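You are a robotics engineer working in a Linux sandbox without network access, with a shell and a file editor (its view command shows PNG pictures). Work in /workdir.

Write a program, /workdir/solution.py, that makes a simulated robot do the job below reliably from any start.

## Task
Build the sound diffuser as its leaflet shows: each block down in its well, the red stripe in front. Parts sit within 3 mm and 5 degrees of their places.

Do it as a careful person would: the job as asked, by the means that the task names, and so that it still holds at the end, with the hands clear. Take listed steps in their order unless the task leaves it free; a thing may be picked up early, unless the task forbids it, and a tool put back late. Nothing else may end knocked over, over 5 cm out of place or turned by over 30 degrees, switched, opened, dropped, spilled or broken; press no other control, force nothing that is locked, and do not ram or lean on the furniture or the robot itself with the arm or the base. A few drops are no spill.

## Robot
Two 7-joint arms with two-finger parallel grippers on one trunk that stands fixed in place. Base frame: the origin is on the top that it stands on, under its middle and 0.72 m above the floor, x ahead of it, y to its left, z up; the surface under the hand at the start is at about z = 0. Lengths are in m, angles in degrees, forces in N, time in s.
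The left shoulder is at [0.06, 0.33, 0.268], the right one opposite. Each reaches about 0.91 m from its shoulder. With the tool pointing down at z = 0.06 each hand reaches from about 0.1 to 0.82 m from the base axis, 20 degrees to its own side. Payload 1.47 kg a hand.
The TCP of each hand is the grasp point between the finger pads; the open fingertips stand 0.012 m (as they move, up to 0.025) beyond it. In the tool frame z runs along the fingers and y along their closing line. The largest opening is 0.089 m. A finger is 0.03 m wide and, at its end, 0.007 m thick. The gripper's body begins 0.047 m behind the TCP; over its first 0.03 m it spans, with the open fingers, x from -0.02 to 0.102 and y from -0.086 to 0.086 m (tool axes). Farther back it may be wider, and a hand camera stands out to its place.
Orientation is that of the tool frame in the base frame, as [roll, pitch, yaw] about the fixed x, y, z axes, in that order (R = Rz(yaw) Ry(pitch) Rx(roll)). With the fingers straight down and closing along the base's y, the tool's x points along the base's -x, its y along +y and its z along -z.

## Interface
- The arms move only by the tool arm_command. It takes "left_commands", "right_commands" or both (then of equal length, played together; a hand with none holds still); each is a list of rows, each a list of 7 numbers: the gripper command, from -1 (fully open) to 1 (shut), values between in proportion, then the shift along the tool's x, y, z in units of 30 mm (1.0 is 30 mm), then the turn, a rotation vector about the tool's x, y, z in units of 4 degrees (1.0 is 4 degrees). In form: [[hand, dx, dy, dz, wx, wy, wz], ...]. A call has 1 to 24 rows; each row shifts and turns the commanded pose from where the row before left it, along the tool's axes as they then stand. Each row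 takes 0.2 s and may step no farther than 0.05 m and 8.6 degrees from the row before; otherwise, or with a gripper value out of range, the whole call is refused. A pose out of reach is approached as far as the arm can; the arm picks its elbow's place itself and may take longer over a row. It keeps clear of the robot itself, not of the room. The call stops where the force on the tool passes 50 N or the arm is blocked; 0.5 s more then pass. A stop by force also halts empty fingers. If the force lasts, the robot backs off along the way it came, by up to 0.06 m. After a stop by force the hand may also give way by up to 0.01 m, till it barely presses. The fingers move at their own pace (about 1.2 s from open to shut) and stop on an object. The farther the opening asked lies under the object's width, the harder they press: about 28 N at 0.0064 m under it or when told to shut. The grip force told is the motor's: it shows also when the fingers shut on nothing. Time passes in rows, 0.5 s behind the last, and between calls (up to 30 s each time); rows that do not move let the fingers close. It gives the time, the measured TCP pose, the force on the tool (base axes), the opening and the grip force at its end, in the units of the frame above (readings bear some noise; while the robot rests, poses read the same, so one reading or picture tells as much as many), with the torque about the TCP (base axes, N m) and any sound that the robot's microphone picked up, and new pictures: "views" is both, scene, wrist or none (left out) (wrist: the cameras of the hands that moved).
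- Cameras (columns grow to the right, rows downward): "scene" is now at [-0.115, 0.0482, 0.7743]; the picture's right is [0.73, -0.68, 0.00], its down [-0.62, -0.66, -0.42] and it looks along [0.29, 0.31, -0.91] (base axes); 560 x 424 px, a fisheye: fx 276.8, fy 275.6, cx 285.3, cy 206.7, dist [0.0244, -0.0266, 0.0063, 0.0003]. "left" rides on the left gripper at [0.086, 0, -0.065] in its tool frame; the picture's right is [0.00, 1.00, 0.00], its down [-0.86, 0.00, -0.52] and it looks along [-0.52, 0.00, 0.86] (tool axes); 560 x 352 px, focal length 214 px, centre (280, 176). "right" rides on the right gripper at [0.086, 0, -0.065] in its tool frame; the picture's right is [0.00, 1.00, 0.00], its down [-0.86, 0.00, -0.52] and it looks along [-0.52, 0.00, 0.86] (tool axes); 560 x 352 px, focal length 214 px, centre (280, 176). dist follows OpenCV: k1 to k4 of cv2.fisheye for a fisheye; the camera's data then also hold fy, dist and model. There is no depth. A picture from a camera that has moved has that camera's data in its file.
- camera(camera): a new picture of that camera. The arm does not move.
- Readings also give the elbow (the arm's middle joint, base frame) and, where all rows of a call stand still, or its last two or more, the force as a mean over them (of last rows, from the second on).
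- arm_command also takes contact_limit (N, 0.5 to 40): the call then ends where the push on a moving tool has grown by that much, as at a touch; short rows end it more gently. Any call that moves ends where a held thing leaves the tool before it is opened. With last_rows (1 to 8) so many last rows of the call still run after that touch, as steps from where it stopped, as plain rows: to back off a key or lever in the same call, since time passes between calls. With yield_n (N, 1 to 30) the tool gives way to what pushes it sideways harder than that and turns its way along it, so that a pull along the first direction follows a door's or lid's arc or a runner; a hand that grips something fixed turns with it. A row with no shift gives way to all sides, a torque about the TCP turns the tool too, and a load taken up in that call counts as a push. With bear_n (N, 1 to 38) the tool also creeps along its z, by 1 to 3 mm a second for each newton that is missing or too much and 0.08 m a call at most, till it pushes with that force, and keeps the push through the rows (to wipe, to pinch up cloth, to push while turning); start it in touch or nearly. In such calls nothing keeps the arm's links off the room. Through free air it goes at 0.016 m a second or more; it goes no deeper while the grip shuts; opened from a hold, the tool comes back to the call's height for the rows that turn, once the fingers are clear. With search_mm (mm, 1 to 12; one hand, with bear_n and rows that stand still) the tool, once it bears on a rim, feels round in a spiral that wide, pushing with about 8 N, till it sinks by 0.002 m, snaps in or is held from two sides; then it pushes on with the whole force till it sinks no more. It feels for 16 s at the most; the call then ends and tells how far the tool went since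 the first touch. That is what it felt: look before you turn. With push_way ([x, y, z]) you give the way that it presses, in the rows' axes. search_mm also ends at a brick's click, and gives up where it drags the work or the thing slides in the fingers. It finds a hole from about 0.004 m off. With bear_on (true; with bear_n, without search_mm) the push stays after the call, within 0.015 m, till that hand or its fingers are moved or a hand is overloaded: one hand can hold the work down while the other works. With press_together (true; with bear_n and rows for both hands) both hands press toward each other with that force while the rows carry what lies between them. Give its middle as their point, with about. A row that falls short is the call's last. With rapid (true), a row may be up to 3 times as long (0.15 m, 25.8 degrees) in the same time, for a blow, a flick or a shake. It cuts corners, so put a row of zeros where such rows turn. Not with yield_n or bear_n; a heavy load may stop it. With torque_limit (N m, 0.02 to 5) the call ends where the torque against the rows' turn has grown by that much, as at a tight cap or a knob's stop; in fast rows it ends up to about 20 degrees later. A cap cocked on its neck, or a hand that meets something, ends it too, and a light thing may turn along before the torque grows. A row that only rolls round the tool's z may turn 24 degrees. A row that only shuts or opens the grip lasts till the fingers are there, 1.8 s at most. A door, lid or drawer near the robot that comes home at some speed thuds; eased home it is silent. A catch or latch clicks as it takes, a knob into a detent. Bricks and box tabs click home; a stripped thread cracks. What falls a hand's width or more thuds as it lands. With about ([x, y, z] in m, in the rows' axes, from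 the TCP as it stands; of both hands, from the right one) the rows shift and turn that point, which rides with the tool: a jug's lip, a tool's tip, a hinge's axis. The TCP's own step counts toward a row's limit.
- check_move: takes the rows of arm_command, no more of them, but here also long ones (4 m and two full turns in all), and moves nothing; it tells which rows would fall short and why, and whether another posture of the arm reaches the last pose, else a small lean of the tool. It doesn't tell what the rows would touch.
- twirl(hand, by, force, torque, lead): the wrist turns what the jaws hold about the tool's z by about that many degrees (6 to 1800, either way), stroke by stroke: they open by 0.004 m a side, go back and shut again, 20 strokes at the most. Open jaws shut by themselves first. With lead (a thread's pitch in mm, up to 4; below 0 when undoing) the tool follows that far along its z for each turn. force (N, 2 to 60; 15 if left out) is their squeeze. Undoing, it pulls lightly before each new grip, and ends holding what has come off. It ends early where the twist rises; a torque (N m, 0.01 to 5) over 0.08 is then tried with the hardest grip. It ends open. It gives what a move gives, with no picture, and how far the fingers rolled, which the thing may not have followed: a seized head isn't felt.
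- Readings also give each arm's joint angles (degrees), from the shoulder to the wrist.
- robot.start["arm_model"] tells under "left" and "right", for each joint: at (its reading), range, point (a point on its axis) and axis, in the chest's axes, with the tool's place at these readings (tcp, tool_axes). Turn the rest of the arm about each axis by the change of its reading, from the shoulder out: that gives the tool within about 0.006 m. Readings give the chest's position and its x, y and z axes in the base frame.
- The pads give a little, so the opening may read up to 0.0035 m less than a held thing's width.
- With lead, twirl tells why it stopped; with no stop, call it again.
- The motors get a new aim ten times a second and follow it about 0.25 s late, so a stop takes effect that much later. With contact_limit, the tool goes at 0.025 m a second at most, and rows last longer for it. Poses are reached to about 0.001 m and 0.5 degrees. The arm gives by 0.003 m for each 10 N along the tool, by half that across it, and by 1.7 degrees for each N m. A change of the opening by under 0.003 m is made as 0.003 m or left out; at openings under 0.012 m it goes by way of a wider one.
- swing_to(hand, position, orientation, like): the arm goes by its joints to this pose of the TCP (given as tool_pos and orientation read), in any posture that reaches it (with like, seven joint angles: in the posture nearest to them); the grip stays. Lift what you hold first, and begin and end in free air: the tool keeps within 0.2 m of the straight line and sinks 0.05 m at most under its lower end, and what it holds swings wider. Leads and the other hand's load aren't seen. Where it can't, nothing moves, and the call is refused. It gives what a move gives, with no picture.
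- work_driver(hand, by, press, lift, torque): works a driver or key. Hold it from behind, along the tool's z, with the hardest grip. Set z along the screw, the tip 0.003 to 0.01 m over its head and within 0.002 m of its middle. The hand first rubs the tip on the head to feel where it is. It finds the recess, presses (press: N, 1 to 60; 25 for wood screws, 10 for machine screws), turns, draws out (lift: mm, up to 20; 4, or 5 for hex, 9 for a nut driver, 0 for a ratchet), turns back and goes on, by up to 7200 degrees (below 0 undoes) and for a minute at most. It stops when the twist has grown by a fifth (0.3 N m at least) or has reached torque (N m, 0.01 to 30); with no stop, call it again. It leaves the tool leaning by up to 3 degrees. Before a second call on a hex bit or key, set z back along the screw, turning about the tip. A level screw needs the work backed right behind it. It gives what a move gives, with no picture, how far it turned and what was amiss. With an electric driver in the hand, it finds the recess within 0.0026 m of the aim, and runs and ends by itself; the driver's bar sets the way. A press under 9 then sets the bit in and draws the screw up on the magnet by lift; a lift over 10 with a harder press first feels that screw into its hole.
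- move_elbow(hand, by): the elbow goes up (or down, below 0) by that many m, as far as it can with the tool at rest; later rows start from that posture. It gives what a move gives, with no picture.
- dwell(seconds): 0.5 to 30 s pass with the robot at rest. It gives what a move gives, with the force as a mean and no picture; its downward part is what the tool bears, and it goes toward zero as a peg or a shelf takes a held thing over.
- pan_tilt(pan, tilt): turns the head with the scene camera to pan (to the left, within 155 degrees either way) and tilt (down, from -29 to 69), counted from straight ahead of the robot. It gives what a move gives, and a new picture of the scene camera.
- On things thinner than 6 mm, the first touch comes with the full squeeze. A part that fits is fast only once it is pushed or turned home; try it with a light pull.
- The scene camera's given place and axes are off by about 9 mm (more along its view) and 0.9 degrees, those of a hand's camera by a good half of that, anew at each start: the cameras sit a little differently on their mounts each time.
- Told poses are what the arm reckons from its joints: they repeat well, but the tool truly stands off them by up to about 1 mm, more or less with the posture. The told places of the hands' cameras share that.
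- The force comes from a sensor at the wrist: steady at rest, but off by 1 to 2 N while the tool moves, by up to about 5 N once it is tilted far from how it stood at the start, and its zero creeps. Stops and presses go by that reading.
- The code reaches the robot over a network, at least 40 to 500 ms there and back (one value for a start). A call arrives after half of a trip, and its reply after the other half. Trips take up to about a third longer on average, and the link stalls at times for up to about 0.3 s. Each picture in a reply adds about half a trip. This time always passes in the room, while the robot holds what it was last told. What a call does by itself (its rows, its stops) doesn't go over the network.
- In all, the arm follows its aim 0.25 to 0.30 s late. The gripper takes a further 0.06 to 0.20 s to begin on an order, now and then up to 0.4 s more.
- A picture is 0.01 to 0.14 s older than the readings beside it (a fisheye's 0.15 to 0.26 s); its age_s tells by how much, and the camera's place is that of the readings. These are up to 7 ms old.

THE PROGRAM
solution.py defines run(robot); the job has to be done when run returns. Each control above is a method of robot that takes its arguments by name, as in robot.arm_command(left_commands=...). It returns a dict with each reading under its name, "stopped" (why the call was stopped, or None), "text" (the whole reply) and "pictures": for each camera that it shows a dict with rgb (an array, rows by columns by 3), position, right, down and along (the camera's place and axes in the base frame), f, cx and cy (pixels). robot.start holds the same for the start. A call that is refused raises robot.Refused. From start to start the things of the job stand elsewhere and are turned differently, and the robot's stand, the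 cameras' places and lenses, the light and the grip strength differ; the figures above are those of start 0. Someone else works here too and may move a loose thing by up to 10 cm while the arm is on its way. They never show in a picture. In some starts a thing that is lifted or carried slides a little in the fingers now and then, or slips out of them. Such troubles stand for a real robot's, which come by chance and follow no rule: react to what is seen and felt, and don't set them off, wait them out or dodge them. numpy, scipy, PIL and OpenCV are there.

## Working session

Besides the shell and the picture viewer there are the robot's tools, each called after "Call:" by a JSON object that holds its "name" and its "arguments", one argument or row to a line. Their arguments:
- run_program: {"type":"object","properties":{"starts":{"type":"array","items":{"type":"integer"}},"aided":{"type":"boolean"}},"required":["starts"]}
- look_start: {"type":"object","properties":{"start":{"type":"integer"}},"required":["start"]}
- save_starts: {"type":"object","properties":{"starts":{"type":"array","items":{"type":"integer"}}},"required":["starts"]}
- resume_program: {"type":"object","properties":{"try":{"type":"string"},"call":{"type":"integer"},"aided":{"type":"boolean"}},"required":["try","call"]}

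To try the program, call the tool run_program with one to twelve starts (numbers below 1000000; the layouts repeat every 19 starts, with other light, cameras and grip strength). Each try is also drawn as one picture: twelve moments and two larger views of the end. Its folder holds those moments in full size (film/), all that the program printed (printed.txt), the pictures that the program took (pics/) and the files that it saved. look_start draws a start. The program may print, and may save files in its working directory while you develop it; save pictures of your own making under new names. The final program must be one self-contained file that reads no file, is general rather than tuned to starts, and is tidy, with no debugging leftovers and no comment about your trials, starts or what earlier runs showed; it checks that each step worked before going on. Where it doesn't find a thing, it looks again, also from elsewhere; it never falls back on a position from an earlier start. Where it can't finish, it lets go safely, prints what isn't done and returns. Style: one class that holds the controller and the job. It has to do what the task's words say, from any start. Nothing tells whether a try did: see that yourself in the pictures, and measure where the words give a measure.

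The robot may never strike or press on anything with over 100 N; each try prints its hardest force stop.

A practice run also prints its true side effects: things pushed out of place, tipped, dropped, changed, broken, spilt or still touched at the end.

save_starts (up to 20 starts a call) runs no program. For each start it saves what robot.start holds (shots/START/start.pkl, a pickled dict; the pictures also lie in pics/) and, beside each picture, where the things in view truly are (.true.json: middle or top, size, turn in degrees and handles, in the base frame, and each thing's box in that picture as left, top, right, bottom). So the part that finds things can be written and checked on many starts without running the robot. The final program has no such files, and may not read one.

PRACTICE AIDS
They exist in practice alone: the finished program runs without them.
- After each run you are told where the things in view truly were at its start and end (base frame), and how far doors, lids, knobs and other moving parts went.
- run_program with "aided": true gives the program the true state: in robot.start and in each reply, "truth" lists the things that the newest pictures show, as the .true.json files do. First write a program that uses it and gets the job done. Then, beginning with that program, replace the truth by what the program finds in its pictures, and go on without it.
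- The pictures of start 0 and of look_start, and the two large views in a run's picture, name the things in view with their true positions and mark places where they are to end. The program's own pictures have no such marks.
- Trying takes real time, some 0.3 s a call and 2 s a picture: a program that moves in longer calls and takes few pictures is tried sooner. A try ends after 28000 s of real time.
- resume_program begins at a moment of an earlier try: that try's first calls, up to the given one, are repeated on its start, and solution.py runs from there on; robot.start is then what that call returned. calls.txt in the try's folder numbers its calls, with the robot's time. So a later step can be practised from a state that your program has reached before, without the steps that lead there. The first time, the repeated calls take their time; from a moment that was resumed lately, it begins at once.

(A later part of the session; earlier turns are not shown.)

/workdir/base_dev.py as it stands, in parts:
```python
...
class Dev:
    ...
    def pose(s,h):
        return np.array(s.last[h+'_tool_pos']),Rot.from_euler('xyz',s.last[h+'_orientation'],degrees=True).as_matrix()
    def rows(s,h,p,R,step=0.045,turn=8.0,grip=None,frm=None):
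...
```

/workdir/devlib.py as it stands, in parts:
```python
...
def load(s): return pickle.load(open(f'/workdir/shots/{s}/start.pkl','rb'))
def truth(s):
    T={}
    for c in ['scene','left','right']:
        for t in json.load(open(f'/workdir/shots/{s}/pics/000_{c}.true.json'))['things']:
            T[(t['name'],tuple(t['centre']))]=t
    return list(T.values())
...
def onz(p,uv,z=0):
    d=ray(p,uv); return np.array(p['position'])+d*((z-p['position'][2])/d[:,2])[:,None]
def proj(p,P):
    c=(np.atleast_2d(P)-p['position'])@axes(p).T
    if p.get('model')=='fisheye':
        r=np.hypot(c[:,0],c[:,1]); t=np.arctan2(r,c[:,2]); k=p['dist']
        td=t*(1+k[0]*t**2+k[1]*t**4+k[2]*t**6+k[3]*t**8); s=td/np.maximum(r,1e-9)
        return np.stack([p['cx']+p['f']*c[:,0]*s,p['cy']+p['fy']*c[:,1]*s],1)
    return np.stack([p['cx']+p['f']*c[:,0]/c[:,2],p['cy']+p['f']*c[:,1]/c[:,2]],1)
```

Call:
{"name": "run_program", "arguments": {
  "starts": [6],
  "aided": true
}}

```text
start 6: the program ran to its end; ended at 72 s after 187 calls; force stops 0; side effects: none; picture: runs/010_start6/film.png
truly, at the start (base frame, m): diffuser board middle [0.383, -0.44, 0.019], turned -94.0 degrees; white diffuser block middle [0.182, -0.295, 0.015], turned -81.0 degrees; white diffuser block middle [0.175, -0.58, 0.015], turned -56.0 degrees; white diffuser block middle [0.262, -0.19, 0.015], turned -94.0 degrees; white diffuser block middle [0.265, -0.703, 0.015], turned -75.0 degrees; yellow diffuser block middle [0.377, -0.266, 0.026], turned -90.0 degrees; yellow diffuser block middle [0.18, -0.471, 0.026], turned -105.0 degrees; yellow diffuser block middle [0.467, -0.285, 0.026], turned -81.0 degrees; yellow diffuser block middle [0.331, -0.611, 0.026],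 turned -77.0 degrees; brown diffuser block middle [0.363, -0.177, 0.037], turned -101.0 degrees; brown diffuser block middle [0.426, -0.588, 0.037], turned -78.0 degrees; brown diffuser block middle [0.174, -0.153, 0.037], turned -82.0 degrees; brown diffuser block middle [0.372, -0.69, 0.037], turned -67.0 degrees; teal diffuser block middle [0.435, -0.207, 0.048], turned -100.0 degrees; teal diffuser block middle [0.339, -0.072, 0.048], turned -97.0 degrees; teal diffuser block middle [0.44, -0.657, 0.048], turned -66.0 degrees
truly, at the end (base frame, m): diffuser board middle [0.383, -0.44, 0.019], turned -94.0 degrees; white diffuser block middle [0.182, -0.295, 0.015], turned -81.0 degrees; white diffuser block middle [0.175, -0.58, 0.015], turned -56.0 degrees; white diffuser block middle [0.262, -0.19, 0.015], turned -94.0 degrees; white diffuser block middle [0.265, -0.703, 0.015], turned -75.0 degrees; yellow diffuser block middle [0.377, -0.266, 0.026], turned -90.0 degrees; yellow diffuser block middle [0.18, -0.471, 0.026], turned -105.0 degrees; yellow diffuser block middle [0.467, -0.285, 0.026], turned -81.0 degrees; yellow diffuser block middle [0.331, -0.611, 0.026], turned -77.0 degrees; brown diffuser block middle [0.363, -0.177, 0.037], turned -101.0 degrees; brown diffuser block middle [0.426, -0.588, 0.037], turned -78.0 degrees; brown diffuser block middle [0.174, -0.153, 0.037], turned -82.0 degrees; brown diffuser block middle [0.372, -0.69, 0.037], turned -67.0 degrees; teal diffuser block middle [0.435, -0.207, 0.048], turned -100.0 degrees; teal diffuser block middle [0.339, -0.072, 0.048], turned -97.0 degrees; teal diffuser block middle [0.44, -0.657, 0.048], turned -66.0 degrees
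rel -90 [-24.0, -32.6, 20.0, 141.2, 11.7, 70.1, 79.0]
  tilt 0  X?   Xj   ok   ok   ok  
  tilt 15  X?   ok   ok   ok   ok  
  tilt 30  X?   ok   ok   ok   ok  
  tilt 45  X?   ok   ok   ok   ok  
rel -135 [-22.6, -32.4, 18.9, 141.1, 10.6, 70.3, 124.6]
  tilt 0  X?   Xjp  X?p  ok   ok  
  tilt 15  X?p  ok   ok   ok   ok  
  tilt 30  X?   ok   ok   ok   ok  
  tilt 45  X?   ok   ok   ok   ok  
rel -160 [-17.2, -31.6, 14.6, 141.3, 8.0, 69.7, 152.6]
  tilt 0  X?   X?   X?p  ok   ok  
  tilt 15  X?   ok   ok   ok   ok  
  tilt 30  ok   ok   ok   ok   ok  
  tilt 45  ok   ok   ok   ok   ok  
rel -45 [5.2, -30.7, -4.3, 141.7, -2.5, 68.7, 47.3]
  tilt 0  X?   Xjp  ok   ok   ok  
  tilt 15  X?   ok   ok   ok   ok  
  tilt 30  X?   ok   ok   ok   ok  
  tilt 45  X?   ok   ok   ok   ok  
rel 0 [15.5, -31.4, -13.2, 141.4, -7.3, 69.5, 6.8]
  tilt 0  X?   Xjp  ok   ok   ok  
  tilt 15  ok   ok   ok   ok   ok  
  tilt 30  ok   ok   ok   ok   ok  
  tilt 45  ok   ok   ok   ok   ok  
rel 45 [11.9, -31.0, -10.0, 141.3, -5.5, 69.5, -39.5]
  tilt 0  X?   Xjp  ok   ok   ok  
  tilt 15  X?   ok   ok   ok   ok  
  tilt 30  X?   ok   ok   ok   ok  
  tilt 45  X?   ok   ok   ok   ok  
rel 90 [21.2, -32.2, -17.8, 141.4, -10.0, 69.9, -80.2]
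  tilt 0  X?   Xj   ok   ok   ok  
  tilt 15  X?   ok   ok   ok   ok  
  tilt 30  X?   ok   ok   ok   ok  
  tilt 45  X?   ok   ok   ok   ok  
rel 160 [30.4, -33.9, -25.5, 140.9, -14.6, 71.1, -146.0]
  tilt 0  X?   X?   ok   ok   ok  
  tilt 15  X?   ok   ok   ok   ok  
  tilt 30  ok   ok   ok   ok   ok  
  tilt 45  ok   ok   ok   ok   ok
```

```bash
cd /workdir; python3 - <<'E'
import pickle
o=pickle.load(open('runs/010_start6/out.pkl','rb'))
for k in [(-90,0,.12),(-90,0,.15),(-90,15,.12),(-90,30,.12),(-90,45,.12),(0,0,.12),(0,0,.15),(-135,0,.18),(-135,15,.12),(45,30,.12),(160,15,.12)]: print(k,o[k][29:330])
E
python3 - <<'E'
from devlib import *
for s in [6,7,12,16]:
    for t in truth(s):
        q=np.array(t['centre'][:2])-[0.06,-0.33]; r=np.hypot(*q)
        if r<0.24: print(s,t['name'][:5],round(r,3),'az',round(np.degrees(np.arctan2(q[1],q[0]))),'rel yaw',round((t['yaw']-np.degrees(np.arctan2(q[1],q[0]))+45)%90-45))
E
```

```text
(-90, 0, 0.12) row 3, 4, 5 (row 3: the arm would meet the robot's body; short by 0.021 m and 0.0 degrees; no clear posture reaches the last pose from here)
(-90, 0, 0.15) row 5 (row 5: joint 2, 4 at its end (1 is at the shoulder); short by 0.046 m and 0.0 degrees; no clear posture reaches the last pose from here; it does with the tool turned by [-11.0, 11.0, 0.0] degrees about the base axes)
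(-90, 15, 0.12) row 4, 5 (row 4: the arm would meet the robot's body; short by 0.058 m and 0.0 degrees; no clear posture reaches the last pose from here)
(-90, 30, 0.12) row 5 (row 5: the arm would meet the robot's body; short by 0.055 m and 0.0 degrees; no clear posture reaches the last pose from here)
(-90, 45, 0.12) row 5 (row 5: the arm would meet the robot's body; short by 0.046 m and 0.0 degrees; no clear posture reaches the last pose from here; it does with the tool turned by [0.0, 30.0, 0.0] degrees about the base axes)
(0, 0, 0.12) row 3, 4, 5 (row 3: the arm would meet the robot's body; short by 0.011 m and 0.0 degrees; no clear posture reaches the last pose from here; it does with the tool turned by [-11.0, 11.0, 0.0] degrees about the base axes)
(0, 0, 0.15) row 5 (row 5: joint 2, 4 at its end (1 is at the shoulder); short by 0.041 m and 0.0 degrees; another posture of the arm reaches the last pose)
(-135, 0, 0.18) row 5 (row 5: the arm would meet the robot's body; short by 0.01 m and 0.0 degrees; another posture of the arm reaches the last pose)
(-135, 15, 0.12) row 4, 5 (row 4: the arm would meet the robot's body; short by 0.004 m and 0.0 degrees; another posture of the arm reaches the last pose)
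(45, 30, 0.12) row 5 (row 5: the arm would meet the robot's body; short by 0.055 m and 0.0 degrees; no clear posture reaches the last pose from here; it does with the tool turned by [18.0, 21.0, -11.0] degrees about the base axes)
(160, 15, 0.12) row 3, 4, 5 (row 3: the arm would meet the robot's body; short by 0.031 m and 2.0 degrees; no clear posture reaches the last pose from here; it does with the tool turned by [-6.0, 14.0, 2.0] degrees about the base axes)
6 white 0.127 az 16 rel yaw -7
6 yello 0.185 az -50 rel yaw 35
6 brown 0.211 az 57 rel yaw 41
7 white 0.138 az 21 rel yaw -2
7 white 0.175 az -63 rel yaw -31
7 white 0.207 az 40 rel yaw 40
12 white 0.157 az 20 rel yaw -16
12 white 0.229 az 19 rel yaw -13
16 white 0.138 az -14 rel yaw 29
16 white 0.146 az 12 rel yaw -22
16 yello 0.224 az -55 rel yaw 26
16 brown 0.198 az 40 rel yaw 42
```

```bash
cd /workdir; cat > colstat.py <<'E'
from devlib import *
import itertools, matplotlib
matplotlib.use('Agg'); import matplotlib.pyplot as plt
C=np.array(list(itertools.product([-1,1],repeat=3)))
def corners(t,k=1.0,g=0):
    R=Rot.from_euler('z',t['yaw'],degrees=True).as_matrix(); return (C*(np.array(t['size'])/2*k+g))@R.T+t['centre']
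def hull(p,P):
    m=np.zeros(p['rgb'].shape[:2],np.uint8); uv=proj(p,P)
    if np.abs(uv).max()<3000 and ((P-p['position'])@p['along']).min()>0.02: cv2.fillConvexPoly(m,cv2.convexHull(uv.round().astype(np.int32)),1)
    return m>0
fig,ax=plt.subplots(1,3,figsize=(18,8))
col={'white':'m','yellow':'y','brown':'r','teal':'c','diffuser':'k','table':'g'}
for s in range(19):
    d=load(s); T=truth(s)
    for c in ['left','right']:
        p=d['pictures'][c]; im=cv2.GaussianBlur(p['rgb'].astype(np.float32),(0,0),0.8)
        big=[hull(p,corners(t,1,0.01)) for t in T]; tot=np.sum(big,0)
        b=[t for t in T if 'board' in t['name']][0]['centre']
        area=hull(p,np.array([[b[0]+i*0.13,b[1]+j*0.33,0] for i in(-1,1) for j in (-1,1)]))
        ok=np.ones_like(area); ok[205:,:205]=0; ok[205:,350:]=0; ok[325:]=0
        tab=area&(tot==0)&ok
        if tab.sum()<500: continue
        ref=np.median(im[tab],0)
        L=np.log((im+4)/(ref+4))
        def plot(m,n):
            v=L[m]
            if len(v)==0: return
            v=v[np.random.randint(len(v),size=min(len(v),150 if n in('table','diffuser') else 40))]
            ax[0].plot(v[:,0]-v[:,1],v[:,1]-v[:,2],col[n]+'.',ms=1.2); ax[1].plot(v[:,0]-v[:,2],v[:,1],col[n]+'.',ms=1.2)
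            if n in('white','table','diffuser'): ax[2].plot(v[:,0]-v[:,2],v[:,1],col[n]+'.',ms=1.5)
        plot(tab,'table')
        for t,B in zip(T,big):
            plot(hull(p,corners(t,1,-0.009 if 'block' in t['name'] else -0.018))&(tot==1)&ok,t['name'].split()[0])
ax[0].set(xlabel='r-g',ylabel='g-b',xlim=(-1.3,1.1),ylim=(-.4,1.5)); ax[1].set(xlabel='r-b',ylabel='g',xlim=(-1.3,2)); ax[2].set(xlim=(-.2,.5),xlabel='r-b',ylabel='g')
for a in ax: a.grid()
plt.tight_layout(); plt.savefig('tmp/a.png',dpi=85)
E
python3 colstat.py
```

```text
Traceback (most recent call last):
  File "/workdir/colstat.py", line 2, in <module>
    import itertools, matplotlib
ModuleNotFoundError: No module named 'matplotlib'
```

View /workdir/tmp/a.png

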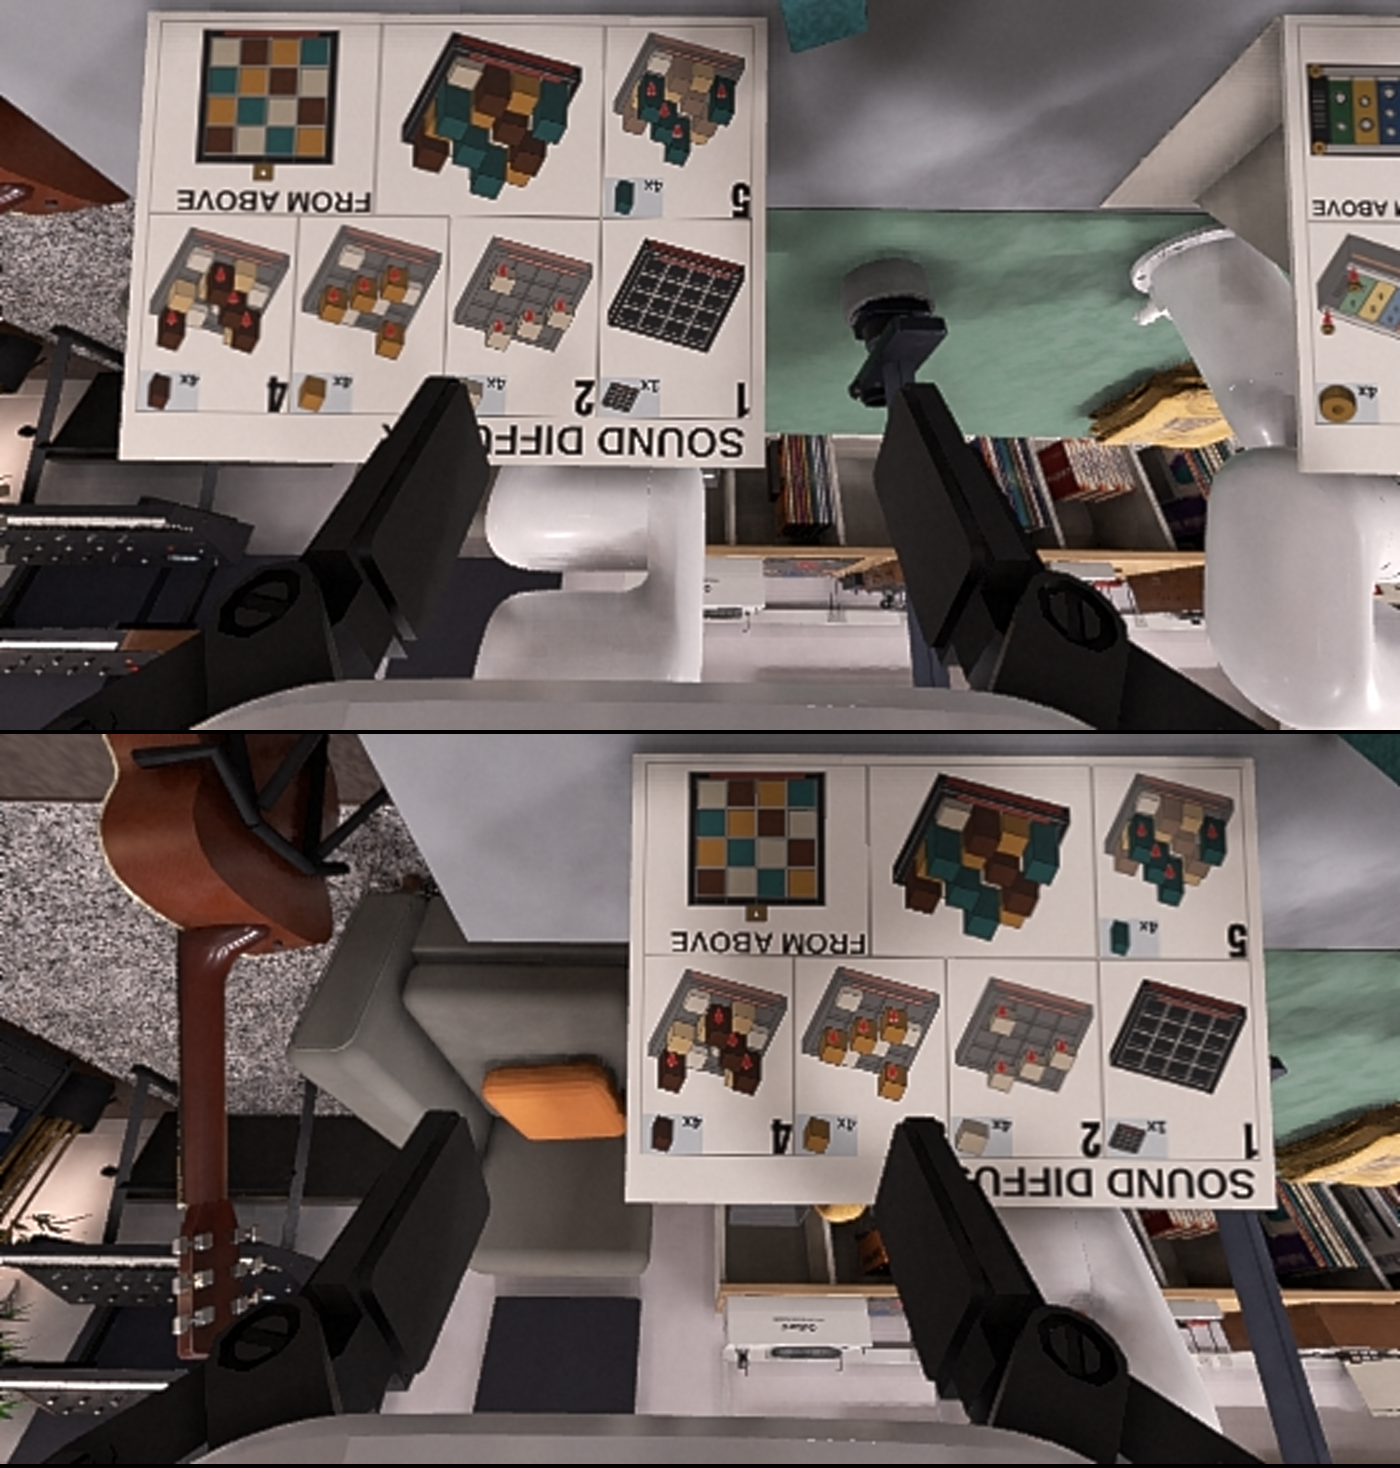

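```bash
cd /workdir; python3 - <<'E'
s=open('colstat.py').read()
s=s.replace("import itertools, matplotlib\nmatplotlib.use('Agg'); import matplotlib.pyplot as plt","""import itertools
class Ax:
    def __init__(s,x0,x1,y0,y1,step):
        s.l=(x0,x1,y0,y1); s.im=np.full((600,500,3),255,np.uint8)
        for v in np.arange(-2,2.01,step):
            a,b=s.px(np.array([v]),np.array([v])); a=int(a[0]);b=int(b[0])
            cv2.line(s.im,(a,0),(a,599),(220,220,220)); cv2.line(s.im,(0,b),(499,b),(220,220,220))
            cv2.putText(s.im,'%.1f'%v,(a,595),0,0.35,(0,0,0)); cv2.putText(s.im,'%.1f'%v,(0,b),0,0.35,(0,0,0))
    def px(s,x,y): return ((x-s.l[0])/(s.l[1]-s.l[0])*500).astype(int),((s.l[3]-y)/(s.l[3]-s.l[2])*600).astype(int)
    def plot(s,x,y,c,ms=0):
        a,b=s.px(x,y); k=(a>=0)&(a<500)&(b>=0)&(b<600)
        s.im[b[k],a[k]]={'m':(255,0,255),'y':(0,170,220),'r':(0,0,200),'c':(200,160,0),'k':(0,0,0),'g':(0,170,0)}[c[0]]
""").replace("fig,ax=plt.subplots(1,3,figsize=(18,8))","ax=[Ax(-1.3,1.1,-.4,1.5,.2),Ax(-1.3,2,-2.2,1,.4),Ax(-.2,.5,-2,1,.1)]")
s=s[:s.index("ax[0].set(")]+"cv2.imwrite('tmp/a.png',np.hstack([a.im for a in ax]))"
open('colstat.py','w').write(s)
E
python3 colstat.py
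```

```text
(no output)
```

View /workdir/tmp/a.png

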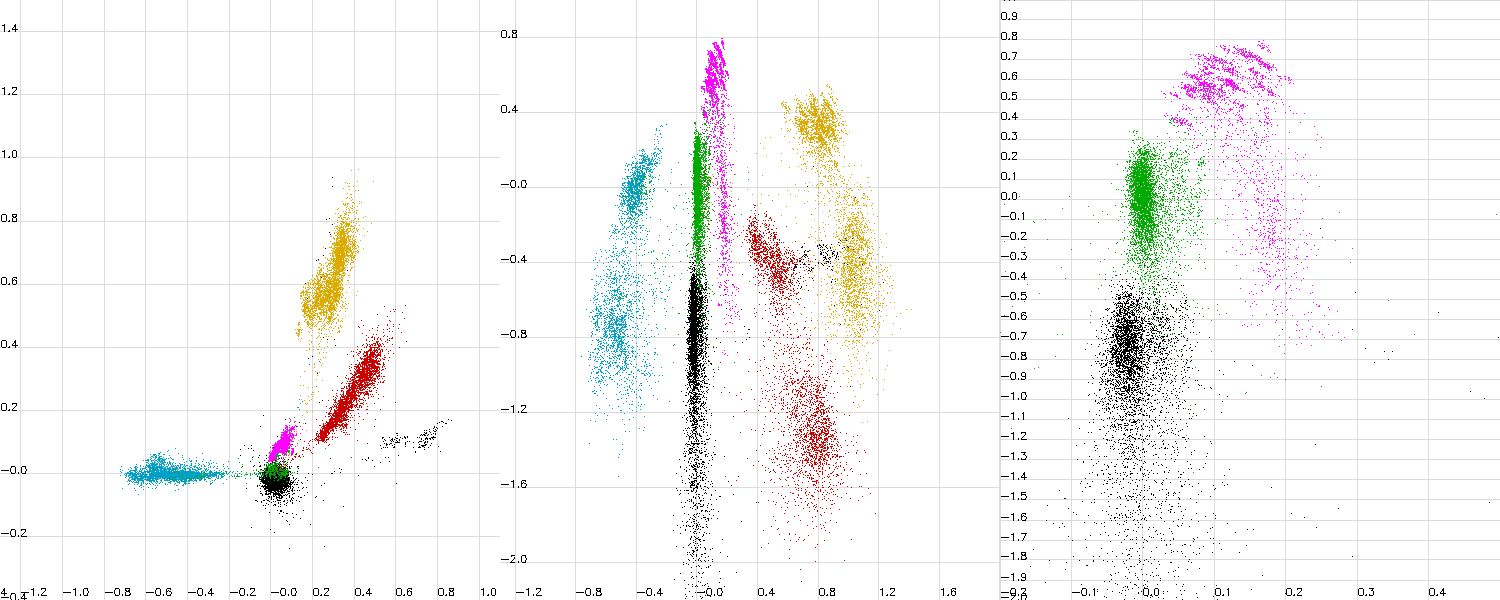

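```bash
mkdir -p /workdir/src; cd /workdir/src; cat > p1_head.py <<'E'
"""Build the sound diffuser: read the leaflet's plan, then seat the blocks, lowest colour first.

One arm does the job with its hand camera. Board, leaflet and blocks are kept as boxes that are
fitted to the edges in the pictures, and every move is checked against those boxes.
Poses are 4 x 4 matrices in the base frame; lengths are in m and angles in radians.
"""
import itertools
from types import SimpleNamespace as Record

import cv2
import numpy as np
from numpy.linalg import inv, norm
from scipy import ndimage
from scipy.spatial.transform import Rotation

# Pixel classes. The block colours stand in the order of the leaflet's steps.
UNKNOWN, TABLE, DARK, RED, WHITE, YELLOW, BROWN, TEAL = range(8)
NAMES = {WHITE: "white", YELLOW: "yellow", BROWN: "brown", TEAL: "teal"}
HEIGHTS = {WHITE: 0.030, YELLOW: 0.052, BROWN: 0.074, TEAL: 0.096}
WIDTH = 0.040
BEVEL = 0.0003                  # how far a block's outline lies inside its sharp box

# The board's frame: origin on the table under its middle, x to the right, y away from the stripe.
BOARD_HALF, RIM, FLOOR = 0.1, 0.038, 0.026
PITCH, WELL_HALF, WALL_TOP = 0.044, 0.0205, 0.037
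STRIPE_HALF, STRIPE_Y = 0.07, (-0.099, -0.091)
WELLS = list(itertools.product(range(4), repeat=2))         # (column, row), row 0 at the stripe

# The leaflet's frame: origin under the middle of its lower edge, x to the right, y to its back.
SHEET_WIDTH, SHEET_HEIGHT, SHEET_FOOT, SHEET_LEAN = 0.42, 0.297, 0.005, np.radians(30)
PLAN_MIDDLE, PLAN_HALF = np.array([0.1255, 0.057]), 0.046    # the view from above, on the sheet

FULL_OPENING = 0.089
SURVEY_HEIGHT = 0.31            # the fingertips pass over the leaflets at this height
SQUARE = np.array([[-1, -1], [1, -1], [1, 1], [-1, 1]])
UP = np.array([0.0, 0.0, 1.0])
DOWNWARD = np.diag([1.0, -1.0, -1.0, 1.0])

# How far a fit may shift and turn a thing, along and about x, y and z.
ON_TABLE = np.array([0.02, 0.02, 1e-6, 1e-6, 1e-6, 0.5])
ANY_WAY = np.array([0.02, 0.02, 0.02, 0.5, 0.5, 0.5])
IN_HAND = np.array([0.01, 0.001, 0.01, 0.005, 0.3, 0.005])
ON_MOUNT = np.array([0.005, 0.005, 0.008, 0.012, 0.012, 0.012])


def make_pose(position=(0, 0, 0), rotvec=(0, 0, 0)):
    pose = np.eye(4)
    pose[:3, :3] = Rotation.from_rotvec(np.array(rotvec, float)).as_matrix()
    pose[:3, 3] = position
    return pose


def shifted(pose, shift):
    return make_pose(shift) @ pose


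def apply(pose, points):
    return np.asarray(points) @ pose[:3, :3].T + pose[:3, 3]


def unit(vectors):
    return vectors / np.maximum(norm(vectors, axis=-1, keepdims=True), 1e-12)


def wrap(angle):
    return (angle + np.pi) % (2 * np.pi) - np.pi


def yaw_of(pose):
    return np.arctan2(pose[1, 0], pose[0, 0])


def rotvec_of(pose):
    return Rotation.from_matrix(pose[:3, :3]).as_rotvec()


def difference(first, second):
    """Distance and angle between two poses."""
    step = inv(first) @ second
    return norm(step[:3, 3]), norm(rotvec_of(step))


def make_box(pose, half):
    return Record(pose=pose, half=np.array(half, float))


def make_block(colour, pose):
    """A block; well names the well that it is seated in, if any."""
    return Record(pose=pose, half=np.array([WIDTH, WIDTH, HEIGHTS[colour]]) / 2, colour=colour, well=None)


def height_span(box):
    reach = np.abs(box.pose[2, :3]) @ box.half
    return box.pose[2, 3] - reach, box.pose[2, 3] + reach


def stack(boxes):
    return np.array([box.pose for box in boxes]), np.array([box.half for box in boxes])


def box_gaps(poses, halves, boxes):
    """Gap from each given box to each of boxes along the best separating axis; below 0 they overlap."""
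    others, other_halves = stack(boxes)
    turn = np.einsum("nji,mjk->nmik", poses[:, :3, :3], others[:, :3, :3])
    offset = np.einsum("nji,nmj->nmi", poses[:, :3, :3], others[None, :, :3, 3] - poses[:, None, :3, 3])
    own, theirs = np.broadcast_to(np.eye(3), turn.shape), turn.swapaxes(2, 3)
    crossed = np.cross(own[:, :, :, None], theirs[:, :, None]).reshape(*turn.shape[:2], 9, 3)
    axes = unit(np.concatenate([own, theirs, crossed + 1e-9 * UP], axis=2))
    gaps = (np.abs(axes @ offset[..., None]) - np.abs(axes) @ halves[:, None, :, None]
            - np.abs(axes @ turn) @ other_halves[None, :, :, None])
    return gaps[..., 0].max(axis=2)


def point_gaps(points, boxes):
    """Distance from each point to each box."""
    poses, halves = stack(boxes)
    local = np.einsum("mji,nmj->nmi", poses[:, :3, :3], points[:, None] - poses[None, :, :3, 3])
    return norm(np.maximum(np.abs(local) - halves, 0), axis=2)


def first_hit(origin, rays, boxes, grow=0.0):
    """Where each ray first enters one of the boxes, in units of its own length; inf if nowhere."""
    if not boxes:
        return np.full(len(rays), np.inf)
    poses, halves = stack(boxes)
    start = np.einsum("mji,mj->mi", poses[:, :3, :3], origin - poses[:, :3, 3])[:, None]
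    slope = 1 / (rays @ poses[:, :3, :3] + 1e-12)
    middle, spread = -start * slope, (halves[:, None] + grow) * np.abs(slope)
    enter, leave = (middle - spread).max(axis=2), (middle + spread).min(axis=2)
    return np.where((enter < leave) & (enter > 0), enter, np.inf).min(axis=0)


def fingertip_reach(opening):
    """How far the fingertips stand beyond the TCP: the fingers swing on 55 mm links."""
    return np.sqrt(0.055 ** 2 - (opening / 2 - 0.009) ** 2) - 0.030


def hand_shape(opening):
    """The gripper as boxes in the tool frame: fingers, knuckles, body, wrist and, last, the camera."""
    tip, pad = fingertip_reach(opening), opening / 2
    spans = []
    for side in (-1, 1):
        for thickness, front, back in ((0.010, 0.0, 0.012), (0.017, 0.012, 0.034), (0.036, 0.034, 0.07)):
            spans.append([(-0.016, 0.016), sorted((side * pad, side * (pad + thickness))), (tip - back, tip - front)])
    knuckles = max(pad + 0.04, 0.055)
    spans += [[(-0.02, 0.02), (-knuckles, knuckles), (-0.08, -0.045)],
              [(-0.04, 0.04), (-0.06, 0.06), (-0.15, -0.075)],
              [(-0.05, 0.05), (-0.05, 0.05), (-0.3, -0.15)],
              [(0.03, 0.105), (-0.028, 0.028), (-0.15, -0.046)]]
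    return [make_box(make_pose(span.mean(axis=1)), np.ptp(span, axis=1) / 2) for span in np.array(spans)]


def on_sheet(points):
    """Points on the leaflet's sheet (right, up) in the leaflet's frame."""
    right, up = np.moveaxis(np.asarray(points, float), -1, 0)
    return np.stack([right, up * np.sin(SHEET_LEAN), SHEET_FOOT + up * np.cos(SHEET_LEAN)], axis=-1)


def well_middle(well):
    return (np.array(well) - 1.5) * PITCH


def edge_samples(start, end, inward, count):
    """Rows of (point, direction, way to the inner side) along an edge, leaving out its ends."""
    start, end = np.array(start, float), np.array(end, float)
    points = start + np.linspace(0.12, 0.88, count)[:, None] * (end - start)
    return np.hstack([points, np.tile([*unit(end - start), *inward], (count, 1))])


def block_outline(half, eye):
    """The outline of a block as seen from eye, in the block's frame."""
    edges = []
    for along, first, second in ((0, 1, 2), (1, 0, 2), (2, 0, 1)):
        for signs in SQUARE:
            if np.sum(signs * eye[[first, second]] > half[[first, second]]) == 1:
                middle, reach = np.zeros(3), np.eye(3)[along] * half
                middle[[first, second]] = signs * (half[[first, second]] - BEVEL)
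                edges.append(edge_samples(middle - reach, middle + reach, unit(-middle), 8))
    return np.vstack(edges) if edges else np.zeros((0, 9))


def board_outline(eye):
    """The board's outer edge and the edges of its shaded well walls as seen from eye, dark side in."""
    outer, walls = [], []
    for first, second in zip(SQUARE, np.roll(SQUARE, -1, axis=0)):
        outward = np.append((first + second) / 2, 0)
        facing = eye @ outward - BOARD_HALF
        if not -0.005 < facing < 0.02:
            outer.append(edge_samples([*first * BOARD_HALF, RIM], [*second * BOARD_HALF, RIM],
                                      -UP if facing > 0 else -outward, 24))
        for well in WELLS:
            middle = well_middle(well)
            slant = (WELL_HALF + (middle - eye[:2]) @ outward[:2]) / (eye[2] - RIM)
            if slant > 0.2:
                ends = middle + first * WELL_HALF, middle + second * WELL_HALF
                walls.append(edge_samples([*ends[0], WALL_TOP], [*ends[1], WALL_TOP], -UP, 4))
                foot = edge_samples([*ends[0], FLOOR], [*ends[1], FLOOR], UP, 4)
                at_rim = foot[:, :2] + (eye[:2] - foot[:, :2]) * (RIM - FLOOR) / (eye[2] - FLOOR)
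                walls.append(foot[np.abs(at_rim - middle).max(axis=1) < WELL_HALF - 0.001])
    return np.vstack(outer), np.vstack(walls)


def polygon_outline(corners, count):
    """The edges of a flat polygon, inner side in."""
    middle = np.mean(corners, axis=0)
    return np.vstack([edge_samples(start, end, unit(middle - (start + end) / 2), count)
                      for start, end in zip(corners, np.roll(corners, -1, axis=0))])


def sample(image, pixels, interpolation=cv2.INTER_LINEAR):
    """The image's values at a two-dimensional array of (column, row) positions; 0 outside."""
    return cv2.remap(image, pixels.astype(np.float32), None, interpolation)


def chroma(rgb):
    """Logarithmic red-to-green ratio, green-to-blue ratio and brightness."""
    red, green, blue = np.moveaxis(np.log(rgb + 4), -1, 0)
    return np.stack([red - green, green - blue, green], axis=-1)


def colour_classes(tint):
    """Classes of chroma values that are given relative to the table."""
    warm, sunny, light = np.moveaxis(tint, -1, 0)
    return np.select(
        [warm < -0.15,
         (sunny > 0.25) & (sunny > 1.2 * warm),
         (warm > 0.4) & (sunny < 0.35 * warm),
         (warm > 0.17) & (light < 0.15) & (sunny > 0.25 * warm),
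         (light > 0.42) | ((warm + sunny > 0.095) & (light > -1.0)),
         light < -0.45],
        [TEAL, YELLOW, RED, BROWN, WHITE, DARK], TABLE).astype(np.uint8)


def robust_step(rows, errors, scale, offset, freedom):
    """One Gauss-Newton step for pixel errors, with outliers damped and the total offset held near 0."""
    step = np.zeros(len(freedom))
    for _ in range(3):
        weights = 1 / (1 + ((errors - rows @ step) / scale) ** 2) / scale ** 2
        step = np.linalg.solve((rows.T * weights) @ rows + np.diag(freedom ** -2.0),
                               (rows.T * weights) @ errors - offset / freedom ** 2)
    return step


def nudged(pose, step):
    """The pose shifted by step[:3] and turned about its own origin by step[3:], in base axes."""
    moved = make_pose(pose[:3, 3] + step[:3], step[3:])
    moved[:3, :3] = moved[:3, :3] @ pose[:3, :3]
    return moved


E
cat > p2_init.py <<'E'
class DiffuserBuilder:
    """The controller and the job."""

    def __init__(self, robot):
        self.robot = robot
        self.reading = robot.start
        self.hand = None
        self.grip = -1.0
        self.mount = np.eye(4)          # the hand camera's true pose in its told one
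        self.board = None
        self.leaflet = None
        self.plan = None                # well -> colour
        self.blocks = []                # all known blocks but the one in the hand
        self.held = None                # the block in the hand; its pose is in the tool frame
        self.survey_views = []

E
cat > p3_see.py <<'E'
    # ------------------------------------------------------------------ pictures

    def tool_pose(self, hand=None):
        hand = hand or self.hand
        turn = Rotation.from_euler("xyz", self.reading[hand + "_orientation"], degrees=True)
        return make_pose(self.reading[hand + "_tool_pos"], turn.as_rotvec())

    def new_view(self, hand=None):
        """The hand camera's picture in the last reading, with its pixels classed."""
        hand = hand or self.hand
        picture = self.reading["pictures"][hand]
        axes = Rotation.from_matrix(np.column_stack([picture["right"], picture["down"], picture["along"]]))
        rgb = np.asarray(picture["rgb"], np.float32)
        view = Record(told=make_pose(picture["position"], axes.as_rotvec()), f=picture["f"],
                      centre=np.array([picture["cx"], picture["cy"]]) - 0.5, tool=self.tool_pose(hand),
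                      opening=self.reading[hand + "_opening"], rgb=rgb)
        self.class_pixels(view)
        return view

    def camera(self, view):
        return view.told @ self.mount

    def project(self, view, points):
        local = apply(inv(self.camera(view)), points)
        return view.centre + view.f * local[..., :2] / np.maximum(local[..., 2:], 1e-3)

    def rays(self, view, pixels):
        flat = (pixels - view.centre) / view.f
        return np.concatenate([flat, np.ones_like(flat[..., :1])], axis=-1) @ self.camera(view)[:3, :3].T

    def covered(self, view, boxes, grow):
        """The mask of the pixels in which these boxes appear."""
        height, width = view.rgb.shape[:2]
        pixels = np.moveaxis(np.mgrid[1.5:height:4, 1.5:width:4][::-1], 0, -1)
        hits = first_hit(self.camera(view)[:3, 3], self.rays(view, pixels).reshape(-1, 3), boxes, grow)
        mask = np.isfinite(hits).reshape(pixels.shape[:2]).astype(np.uint8)
        return cv2.resize(mask, (width, height), interpolation=cv2.INTER_NEAREST) > 0

    def class_pixels(self, view):
        """Class the pixels by their colour against the grey table; hand and leaflet are left unknown."""
        own = [make_box(view.tool @ part.pose, part.half) for part in hand_shape(view.opening)[:-1]]
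        hand = self.covered(view, own, 0.006)
        leaflet = self.covered(view, self.leaflet_boxes(), 0.006)
        tint = chroma(cv2.GaussianBlur(view.rgb, (0, 0), 0.8))
        ground = ~hand & ~leaflet & (tint[..., 2] > np.log(45))
        if self.board is not None:
            around = make_box(self.board, [0.4, 0.3, 0.001])
            ground &= self.covered(view, [around], 0.0) & ~self.covered(view, [self.board_box()], 0.005)
        values = tint[ground][::5] if ground.sum() > 2000 else tint[~hand][::5]
        grey = np.zeros(2)
        for radius in (0.2, 0.12, 0.08, 0.05, 0.04, 0.04):
            distance = norm(values[:, :2] - grey, axis=1)
            near = values[distance <= max(radius, np.percentile(distance, 5))]
            grey = np.median(near[:, :2], axis=0)
        tint -= np.append(grey, np.percentile(near[:, 2], 60)).astype(np.float32)
        view.all_classes = colour_classes(tint)
        view.classes = np.where(hand | leaflet, UNKNOWN, view.all_classes).astype(np.uint8)
        view.clear = (~hand).astype(np.uint8)
        sharp = cv2.GaussianBlur(view.rgb, (0, 0), 0.5)
        view.maps = {DARK: -np.sqrt(sharp.mean(axis=2) / 64), RED: (sharp[..., 0] - sharp[..., 1]) / 128}
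        view.maps.update({colour: (view.all_classes == colour).astype(np.float32) for colour in NAMES})
        view.contrast = np.dstack([view.maps[DARK], (sharp[..., :2] - sharp[..., 1:]) / 64])

    def board_box(self):
        return make_box(shifted(self.board, UP * RIM / 2), [BOARD_HALF, BOARD_HALF, RIM / 2])

    def leaflet_boxes(self):
        """The leaflet's sheet, with some thickness behind it, once it has been found."""
        if self.leaflet is None:
            return []
        sheet = make_pose(on_sheet([0, SHEET_HEIGHT / 2]), [-SHEET_LEAN, 0, 0]) @ make_pose([0, 0.003, 0])
        return [make_box(self.leaflet @ sheet, [SHEET_WIDTH / 2, 0.003, SHEET_HEIGHT / 2])]

    def in_sight(self, view, points, boxes, grow=0.0015):
        """Which points lie in the picture with none of these boxes before them."""
        eye = self.camera(view)[:3, 3]
        pixels = self.project(view, points)
        inside = np.all((pixels > 4) & (pixels < np.array(view.rgb.shape[1::-1]) - 5), axis=1)
        return inside & (first_hit(eye, points - eye, boxes, grow) > 1)

    # ------------------------------------------------------------------ fitting shapes to edges

    def find_edges(self, view, pose, edges, kind, reach, hiders, in_hand=False):
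        """Look across a thing's expected edges for the step into the class kind.

        Returns, for the edge points in sight: their place, the pixels gained per metre of their
        shift, the pixel error, and whether a step was found there.
        """
        points = apply(pose, edges[:, :3])
        pixels = self.project(view, points)
        keep = self.in_sight(view, points, hiders)
        if not in_hand and keep.any():
            keep &= sample(view.classes if kind in NAMES else view.clear, pixels[None], cv2.INTER_NEAREST)[0] > 0
        if not keep.any():
            return Record(points=np.zeros((0, 3)), gain=np.zeros((0, 3)), error=np.zeros(0), found=np.zeros(0, bool))
        points, pixels, edges = points[keep], pixels[keep], edges[keep]
        slopes = np.stack([self.project(view, points + 1e-4 * axis) - pixels for axis in np.eye(3)], axis=2) / 1e-4
        along = np.einsum("nij,nj->ni", slopes, edges[:, 3:6] @ pose[:3, :3].T)
        inward = np.einsum("nij,nj->ni", slopes, edges[:, 6:] @ pose[:3, :3].T)
        across = unit(along[:, ::-1] * [1, -1])
        across *= np.where(np.sum(across * inward, axis=1) < 0, -1, 1)[:, None]
        offsets = np.arange(-reach - 3, reach + 3.1, 0.5)
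        lines = pixels[:, None] + offsets[None, :, None] * across[:, None]

        def profile(image):
            return sum(sample(image, lines + side * unit(along)[:, None]) for side in (-1, 0, 1)) / 3

        values = profile(view.maps[kind])
        if kind in NAMES:
            step = ndimage.correlate1d(values, np.sign(np.arange(-6, 7)) / 6, axis=1, mode="nearest")
            strength = norm(ndimage.gaussian_filter1d(profile(view.contrast), 1.2, axis=1, order=1), axis=2)
            score = np.clip(step, 0, 0.6) * (strength + 0.003)
            good = step > 0.45
        else:
            score = ndimage.gaussian_filter1d(values, 1.2, axis=1, order=1, mode="nearest")
            good = score > (0.03 if kind == RED else 0.008)
        nearness = np.exp(-0.5 * (offsets / reach) ** 2) * (np.abs(offsets) <= reach)
        best = np.clip(np.argmax(score * nearness, axis=1), 1, len(offsets) - 2)
        index = np.arange(len(best))
        before, peak, after = (score[index, best + side] for side in (-1, 0, 1))
        fraction = np.clip((after - before) / np.maximum(2 * (2 * peak - before - after), 1e-9), -1, 1)
        return Record(points=points, gain=np.einsum("ni,nij->nj", across, slopes),
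                      error=offsets[best] + 0.5 * fraction, found=good[index, best])

    @staticmethod
    def agreement(matches, tolerance=1.3):
        """The share of the edge points that lie on an edge of the picture, and their number."""
        hits = np.concatenate([match.found & (np.abs(match.error) < tolerance) for match in matches])
        return hits.sum() / max(len(hits), 1), len(hits)

    @staticmethod
    def pose_rows(match, origin):
        """How the found edge points' pixels follow a shift and a turn about origin."""
        return np.hstack([match.gain, np.cross(match.points - origin, match.gain)])[match.found]

    def fit(self, pose, measure, freedom, reaches, axes=np.eye(3)):
        """Move a pose until the edges that measure(pose, reach) expects lie on those in the pictures."""
        basis, offset = np.kron(np.eye(2), axes), np.zeros(6)
        for reach in reaches:
            matches = measure(pose, reach)
            rows = np.vstack([self.pose_rows(match, pose[:3, 3]) for match in matches]) @ basis
            errors = np.concatenate([match.error[match.found] for match in matches])
            step = robust_step(rows, errors, max(0.6, reach / 4), offset, freedom)
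            pose, offset = nudged(pose, basis @ step), offset + step
        return pose

    def hiders(self, view, but=None):
        """The known things that may hide others in a view."""
        boxes = [block for block in self.blocks if block is not but] + self.leaflet_boxes()
        if self.held is not None and self.held is not but:
            boxes.append(make_box(view.tool @ self.held.pose, self.held.half + 0.004))
        return boxes

    def board_edges(self, view, pose, reach):
        """Matches for the board's outer edge, its stripe and, in a fine search, its well walls."""
        outer, walls = board_outline(apply(inv(pose), self.camera(view)[:3, 3]))
        corners = np.column_stack([SQUARE[:, 0] * STRIPE_HALF, np.repeat(STRIPE_Y, 2), np.full(4, RIM)])
        stripe = polygon_outline(corners, 12)
        parts = [(outer, DARK), (stripe[np.abs(stripe[:, 3]) > 0.5], RED), (walls, DARK)]
        return [self.find_edges(view, pose, edges, kind, reach, self.hiders(view)) for edges, kind in parts]

    def block_edges(self, view, block, pose, reach):
        outline = block_outline(block.half, apply(inv(pose), self.camera(view)[:3, 3]))
        board = make_box(shifted(self.board_box().pose, -0.002 * UP), self.board_box().half)
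        return self.find_edges(view, pose, outline, block.colour, reach, self.hiders(view, block) + [board],
                               in_hand=block is self.held)

    def fit_block(self, block, pose, views, freedom, reaches, axes=np.eye(3)):
        """The block's fitted pose, the share of its outline that agrees, and the points in sight."""
        def measure(pose, reach):
            return [self.block_edges(view, block, pose, reach) for view in views]

        pose = self.fit(pose, measure, freedom, reaches, axes)
        return (pose, *self.agreement(measure(pose, 3)))

    def fit_board(self, pose, views, reaches):
        def measure(pose, reach):
            return [match for view in views for match in self.board_edges(view, pose, reach)]

        return self.fit(pose, measure, ON_TABLE, reaches)

    def calibrate(self, views):
        """Fit the camera's place on its mount together with the board's pose."""
        offset, freedom = np.zeros(12), np.concatenate([ON_TABLE, ON_MOUNT])
        for reach in (14, 10, 7, 5, 4, 3, 3, 2, 2):
            rows, errors = [], []
            for view in views:
                camera = self.camera(view)
                for match in self.board_edges(view, self.board, reach)[:3 if reach < 8 else 2]:
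                    of_camera = -self.pose_rows(match, camera[:3, 3]) @ np.kron(np.eye(2), camera[:3, :3])
                    rows.append(np.hstack([self.pose_rows(match, self.board[:3, 3]), of_camera]))
                    errors.append(match.error[match.found])
            offset[6:] = [*self.mount[:3, 3], *rotvec_of(self.mount)]
            step = robust_step(np.vstack(rows), np.concatenate(errors), max(0.6, reach / 4), offset, freedom)
            self.board = nudged(self.board, step[:6])
            self.mount = self.mount @ make_pose(step[6:9], step[9:])

E
cat > ../devview.py <<'E'
import sys, pickle, json, glob, importlib, types, numpy as np, cv2
np.set_printoptions(precision=4,suppress=True,linewidth=160)
def build():
    src=''.join(open(f).read() for f in sorted(glob.glob('/workdir/src/p[0-9]*.py')))
    open('/workdir/main.py','w').write(src)
    sys.path.insert(0,'/workdir'); import main; return main
S=build()
PAL=np.array([[40,0,40],[150,150,150],[60,60,60],[0,0,255],[255,255,255],[0,200,255],[30,70,130],[160,160,0]],np.uint8)
def mk(start): return S.DiffuserBuilder(types.SimpleNamespace(start=start))
def view_of(b,r,hand):
    b.reading=r; return b.new_view(hand)
def bgr(v): return np.ascontiguousarray(v.rgb[:,:,::-1].astype(np.uint8))
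def draw_box(b,v,im,box,col=(0,255,0),k=1):
    import itertools
    C=np.array(list(itertools.product([-1,1],repeat=3))); uv=(b.project(v,S.apply(box.pose,C*box.half))+0.5)*k-0.5
    for i in range(8):
        for j in range(i):
            if np.abs(C[i]-C[j]).sum()==2 and np.abs(uv[[i,j]]).max()<5000: cv2.line(im,tuple((uv[i]*16).astype(int)),tuple((uv[j]*16).astype(int)),col,1,cv2.LINE_AA,4)
def grid(ims,cols):
    h=max(i.shape[0] for i in ims); w=max(i.shape[1] for i in ims); M=np.zeros(((len(ims)+cols-1)//cols*h,cols*w,3),np.uint8)
    for k,i in enumerate(ims): M[k//cols*h:k//cols*h+i.shape[0],k%cols*w:k%cols*w+i.shape[1]]=i
    return M
def shot(s): return pickle.load(open(f'/workdir/shots/{s}/start.pkl','rb'))
E
cd /workdir; cat > t1.py <<'E'
from devview import *
import time
L=[r for r in pickle.load(open('runs/004_start0/log.pkl','rb')) if 'left' in r['pictures']]
b=mk(shot(0)); b.hand='left'; b.board=S.make_pose([0.499,0.364,0],[0,0,np.radians(88)])
t=time.time(); V=[view_of(b,r,'left') for r in L]; print(time.time()-t,len(V))
t=time.time(); b.calibrate(V); print(time.time()-t)
print(b.board[:3,3],np.degrees(S.yaw_of(b.board)),b.mount[:3,3],S.rotvec_of(b.mount))
for v in V:
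    m=b.board_edges(v,b.board,3); p=b.fit_board(b.board,[v],(3,2,2))
    print([tuple(np.round(b.agreement([x]),2)) for x in m][0][0].round(2),[(round(float(b.agreement([x])[0]),2),len(x.error),round(float(np.median(x.error[x.found])),2) if x.found.any() else 0) for x in m],((p-b.board)[:2,3]*1000).round(2),np.degrees(S.yaw_of(p)-S.yaw_of(b.board)).round(2))
ims=[PAL[V[i].classes] for i in (0,3,4)]
for s,h in [(5,'left'),(12,'right'),(6,'right'),(9,'left'),(17,'left'),(16,'left')]:
    c=mk(shot(s)); ims.append(PAL[c.new_view(h).classes])
cv2.imwrite('tmp/a.png',grid(ims,3))
E
python3 t1.py
```

```text
0.41216564178466797 8
0.3194844722747803
[0.4963 0.3663 0.    ] 86.88435414665096 [ 0.0039  0.0019 -0.0078] [-0.014  -0.0037 -0.011 ]
0.96 [(0.96, 96, 0.01), (1.0, 24, -0.02), (0.99, 156, 0.12)] [-0.03  0.06] -0.0
0.92 [(0.92, 63, 0.29), (1.0, 24, 0.09), (0.96, 200, 0.12)] [-0.05  0.09] -0.03
0.8 [(0.8, 74, 0.04), (1.0, 12, 0.1), (0.98, 194, 0.06)] [-0.13 -0.09] -0.03
0.93 [(0.93, 96, -0.11), (1.0, 24, 0.01), (0.99, 215, -0.03)] [ 0.26 -0.15] -0.01
0.96 [(0.96, 96, 0.09), (1.0, 24, 0.25), (1.0, 158, -0.04)] [0.2  0.12] 0.03
0.94 [(0.94, 63, 0.54), (0.0, 0, 0), (0.98, 195, 0.07)] [-0.24  0.02] 0.04
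0.83 [(0.83, 36, 0.3), (0.0, 0, 0), (0.93, 96, 0.02)] [-0.03  0.16] -0.01
0.92 [(0.92, 85, 0.44), (1.0, 18, 0.15), (0.99, 195, 0.09)] [ 0.07 -0.16] 0.04
```

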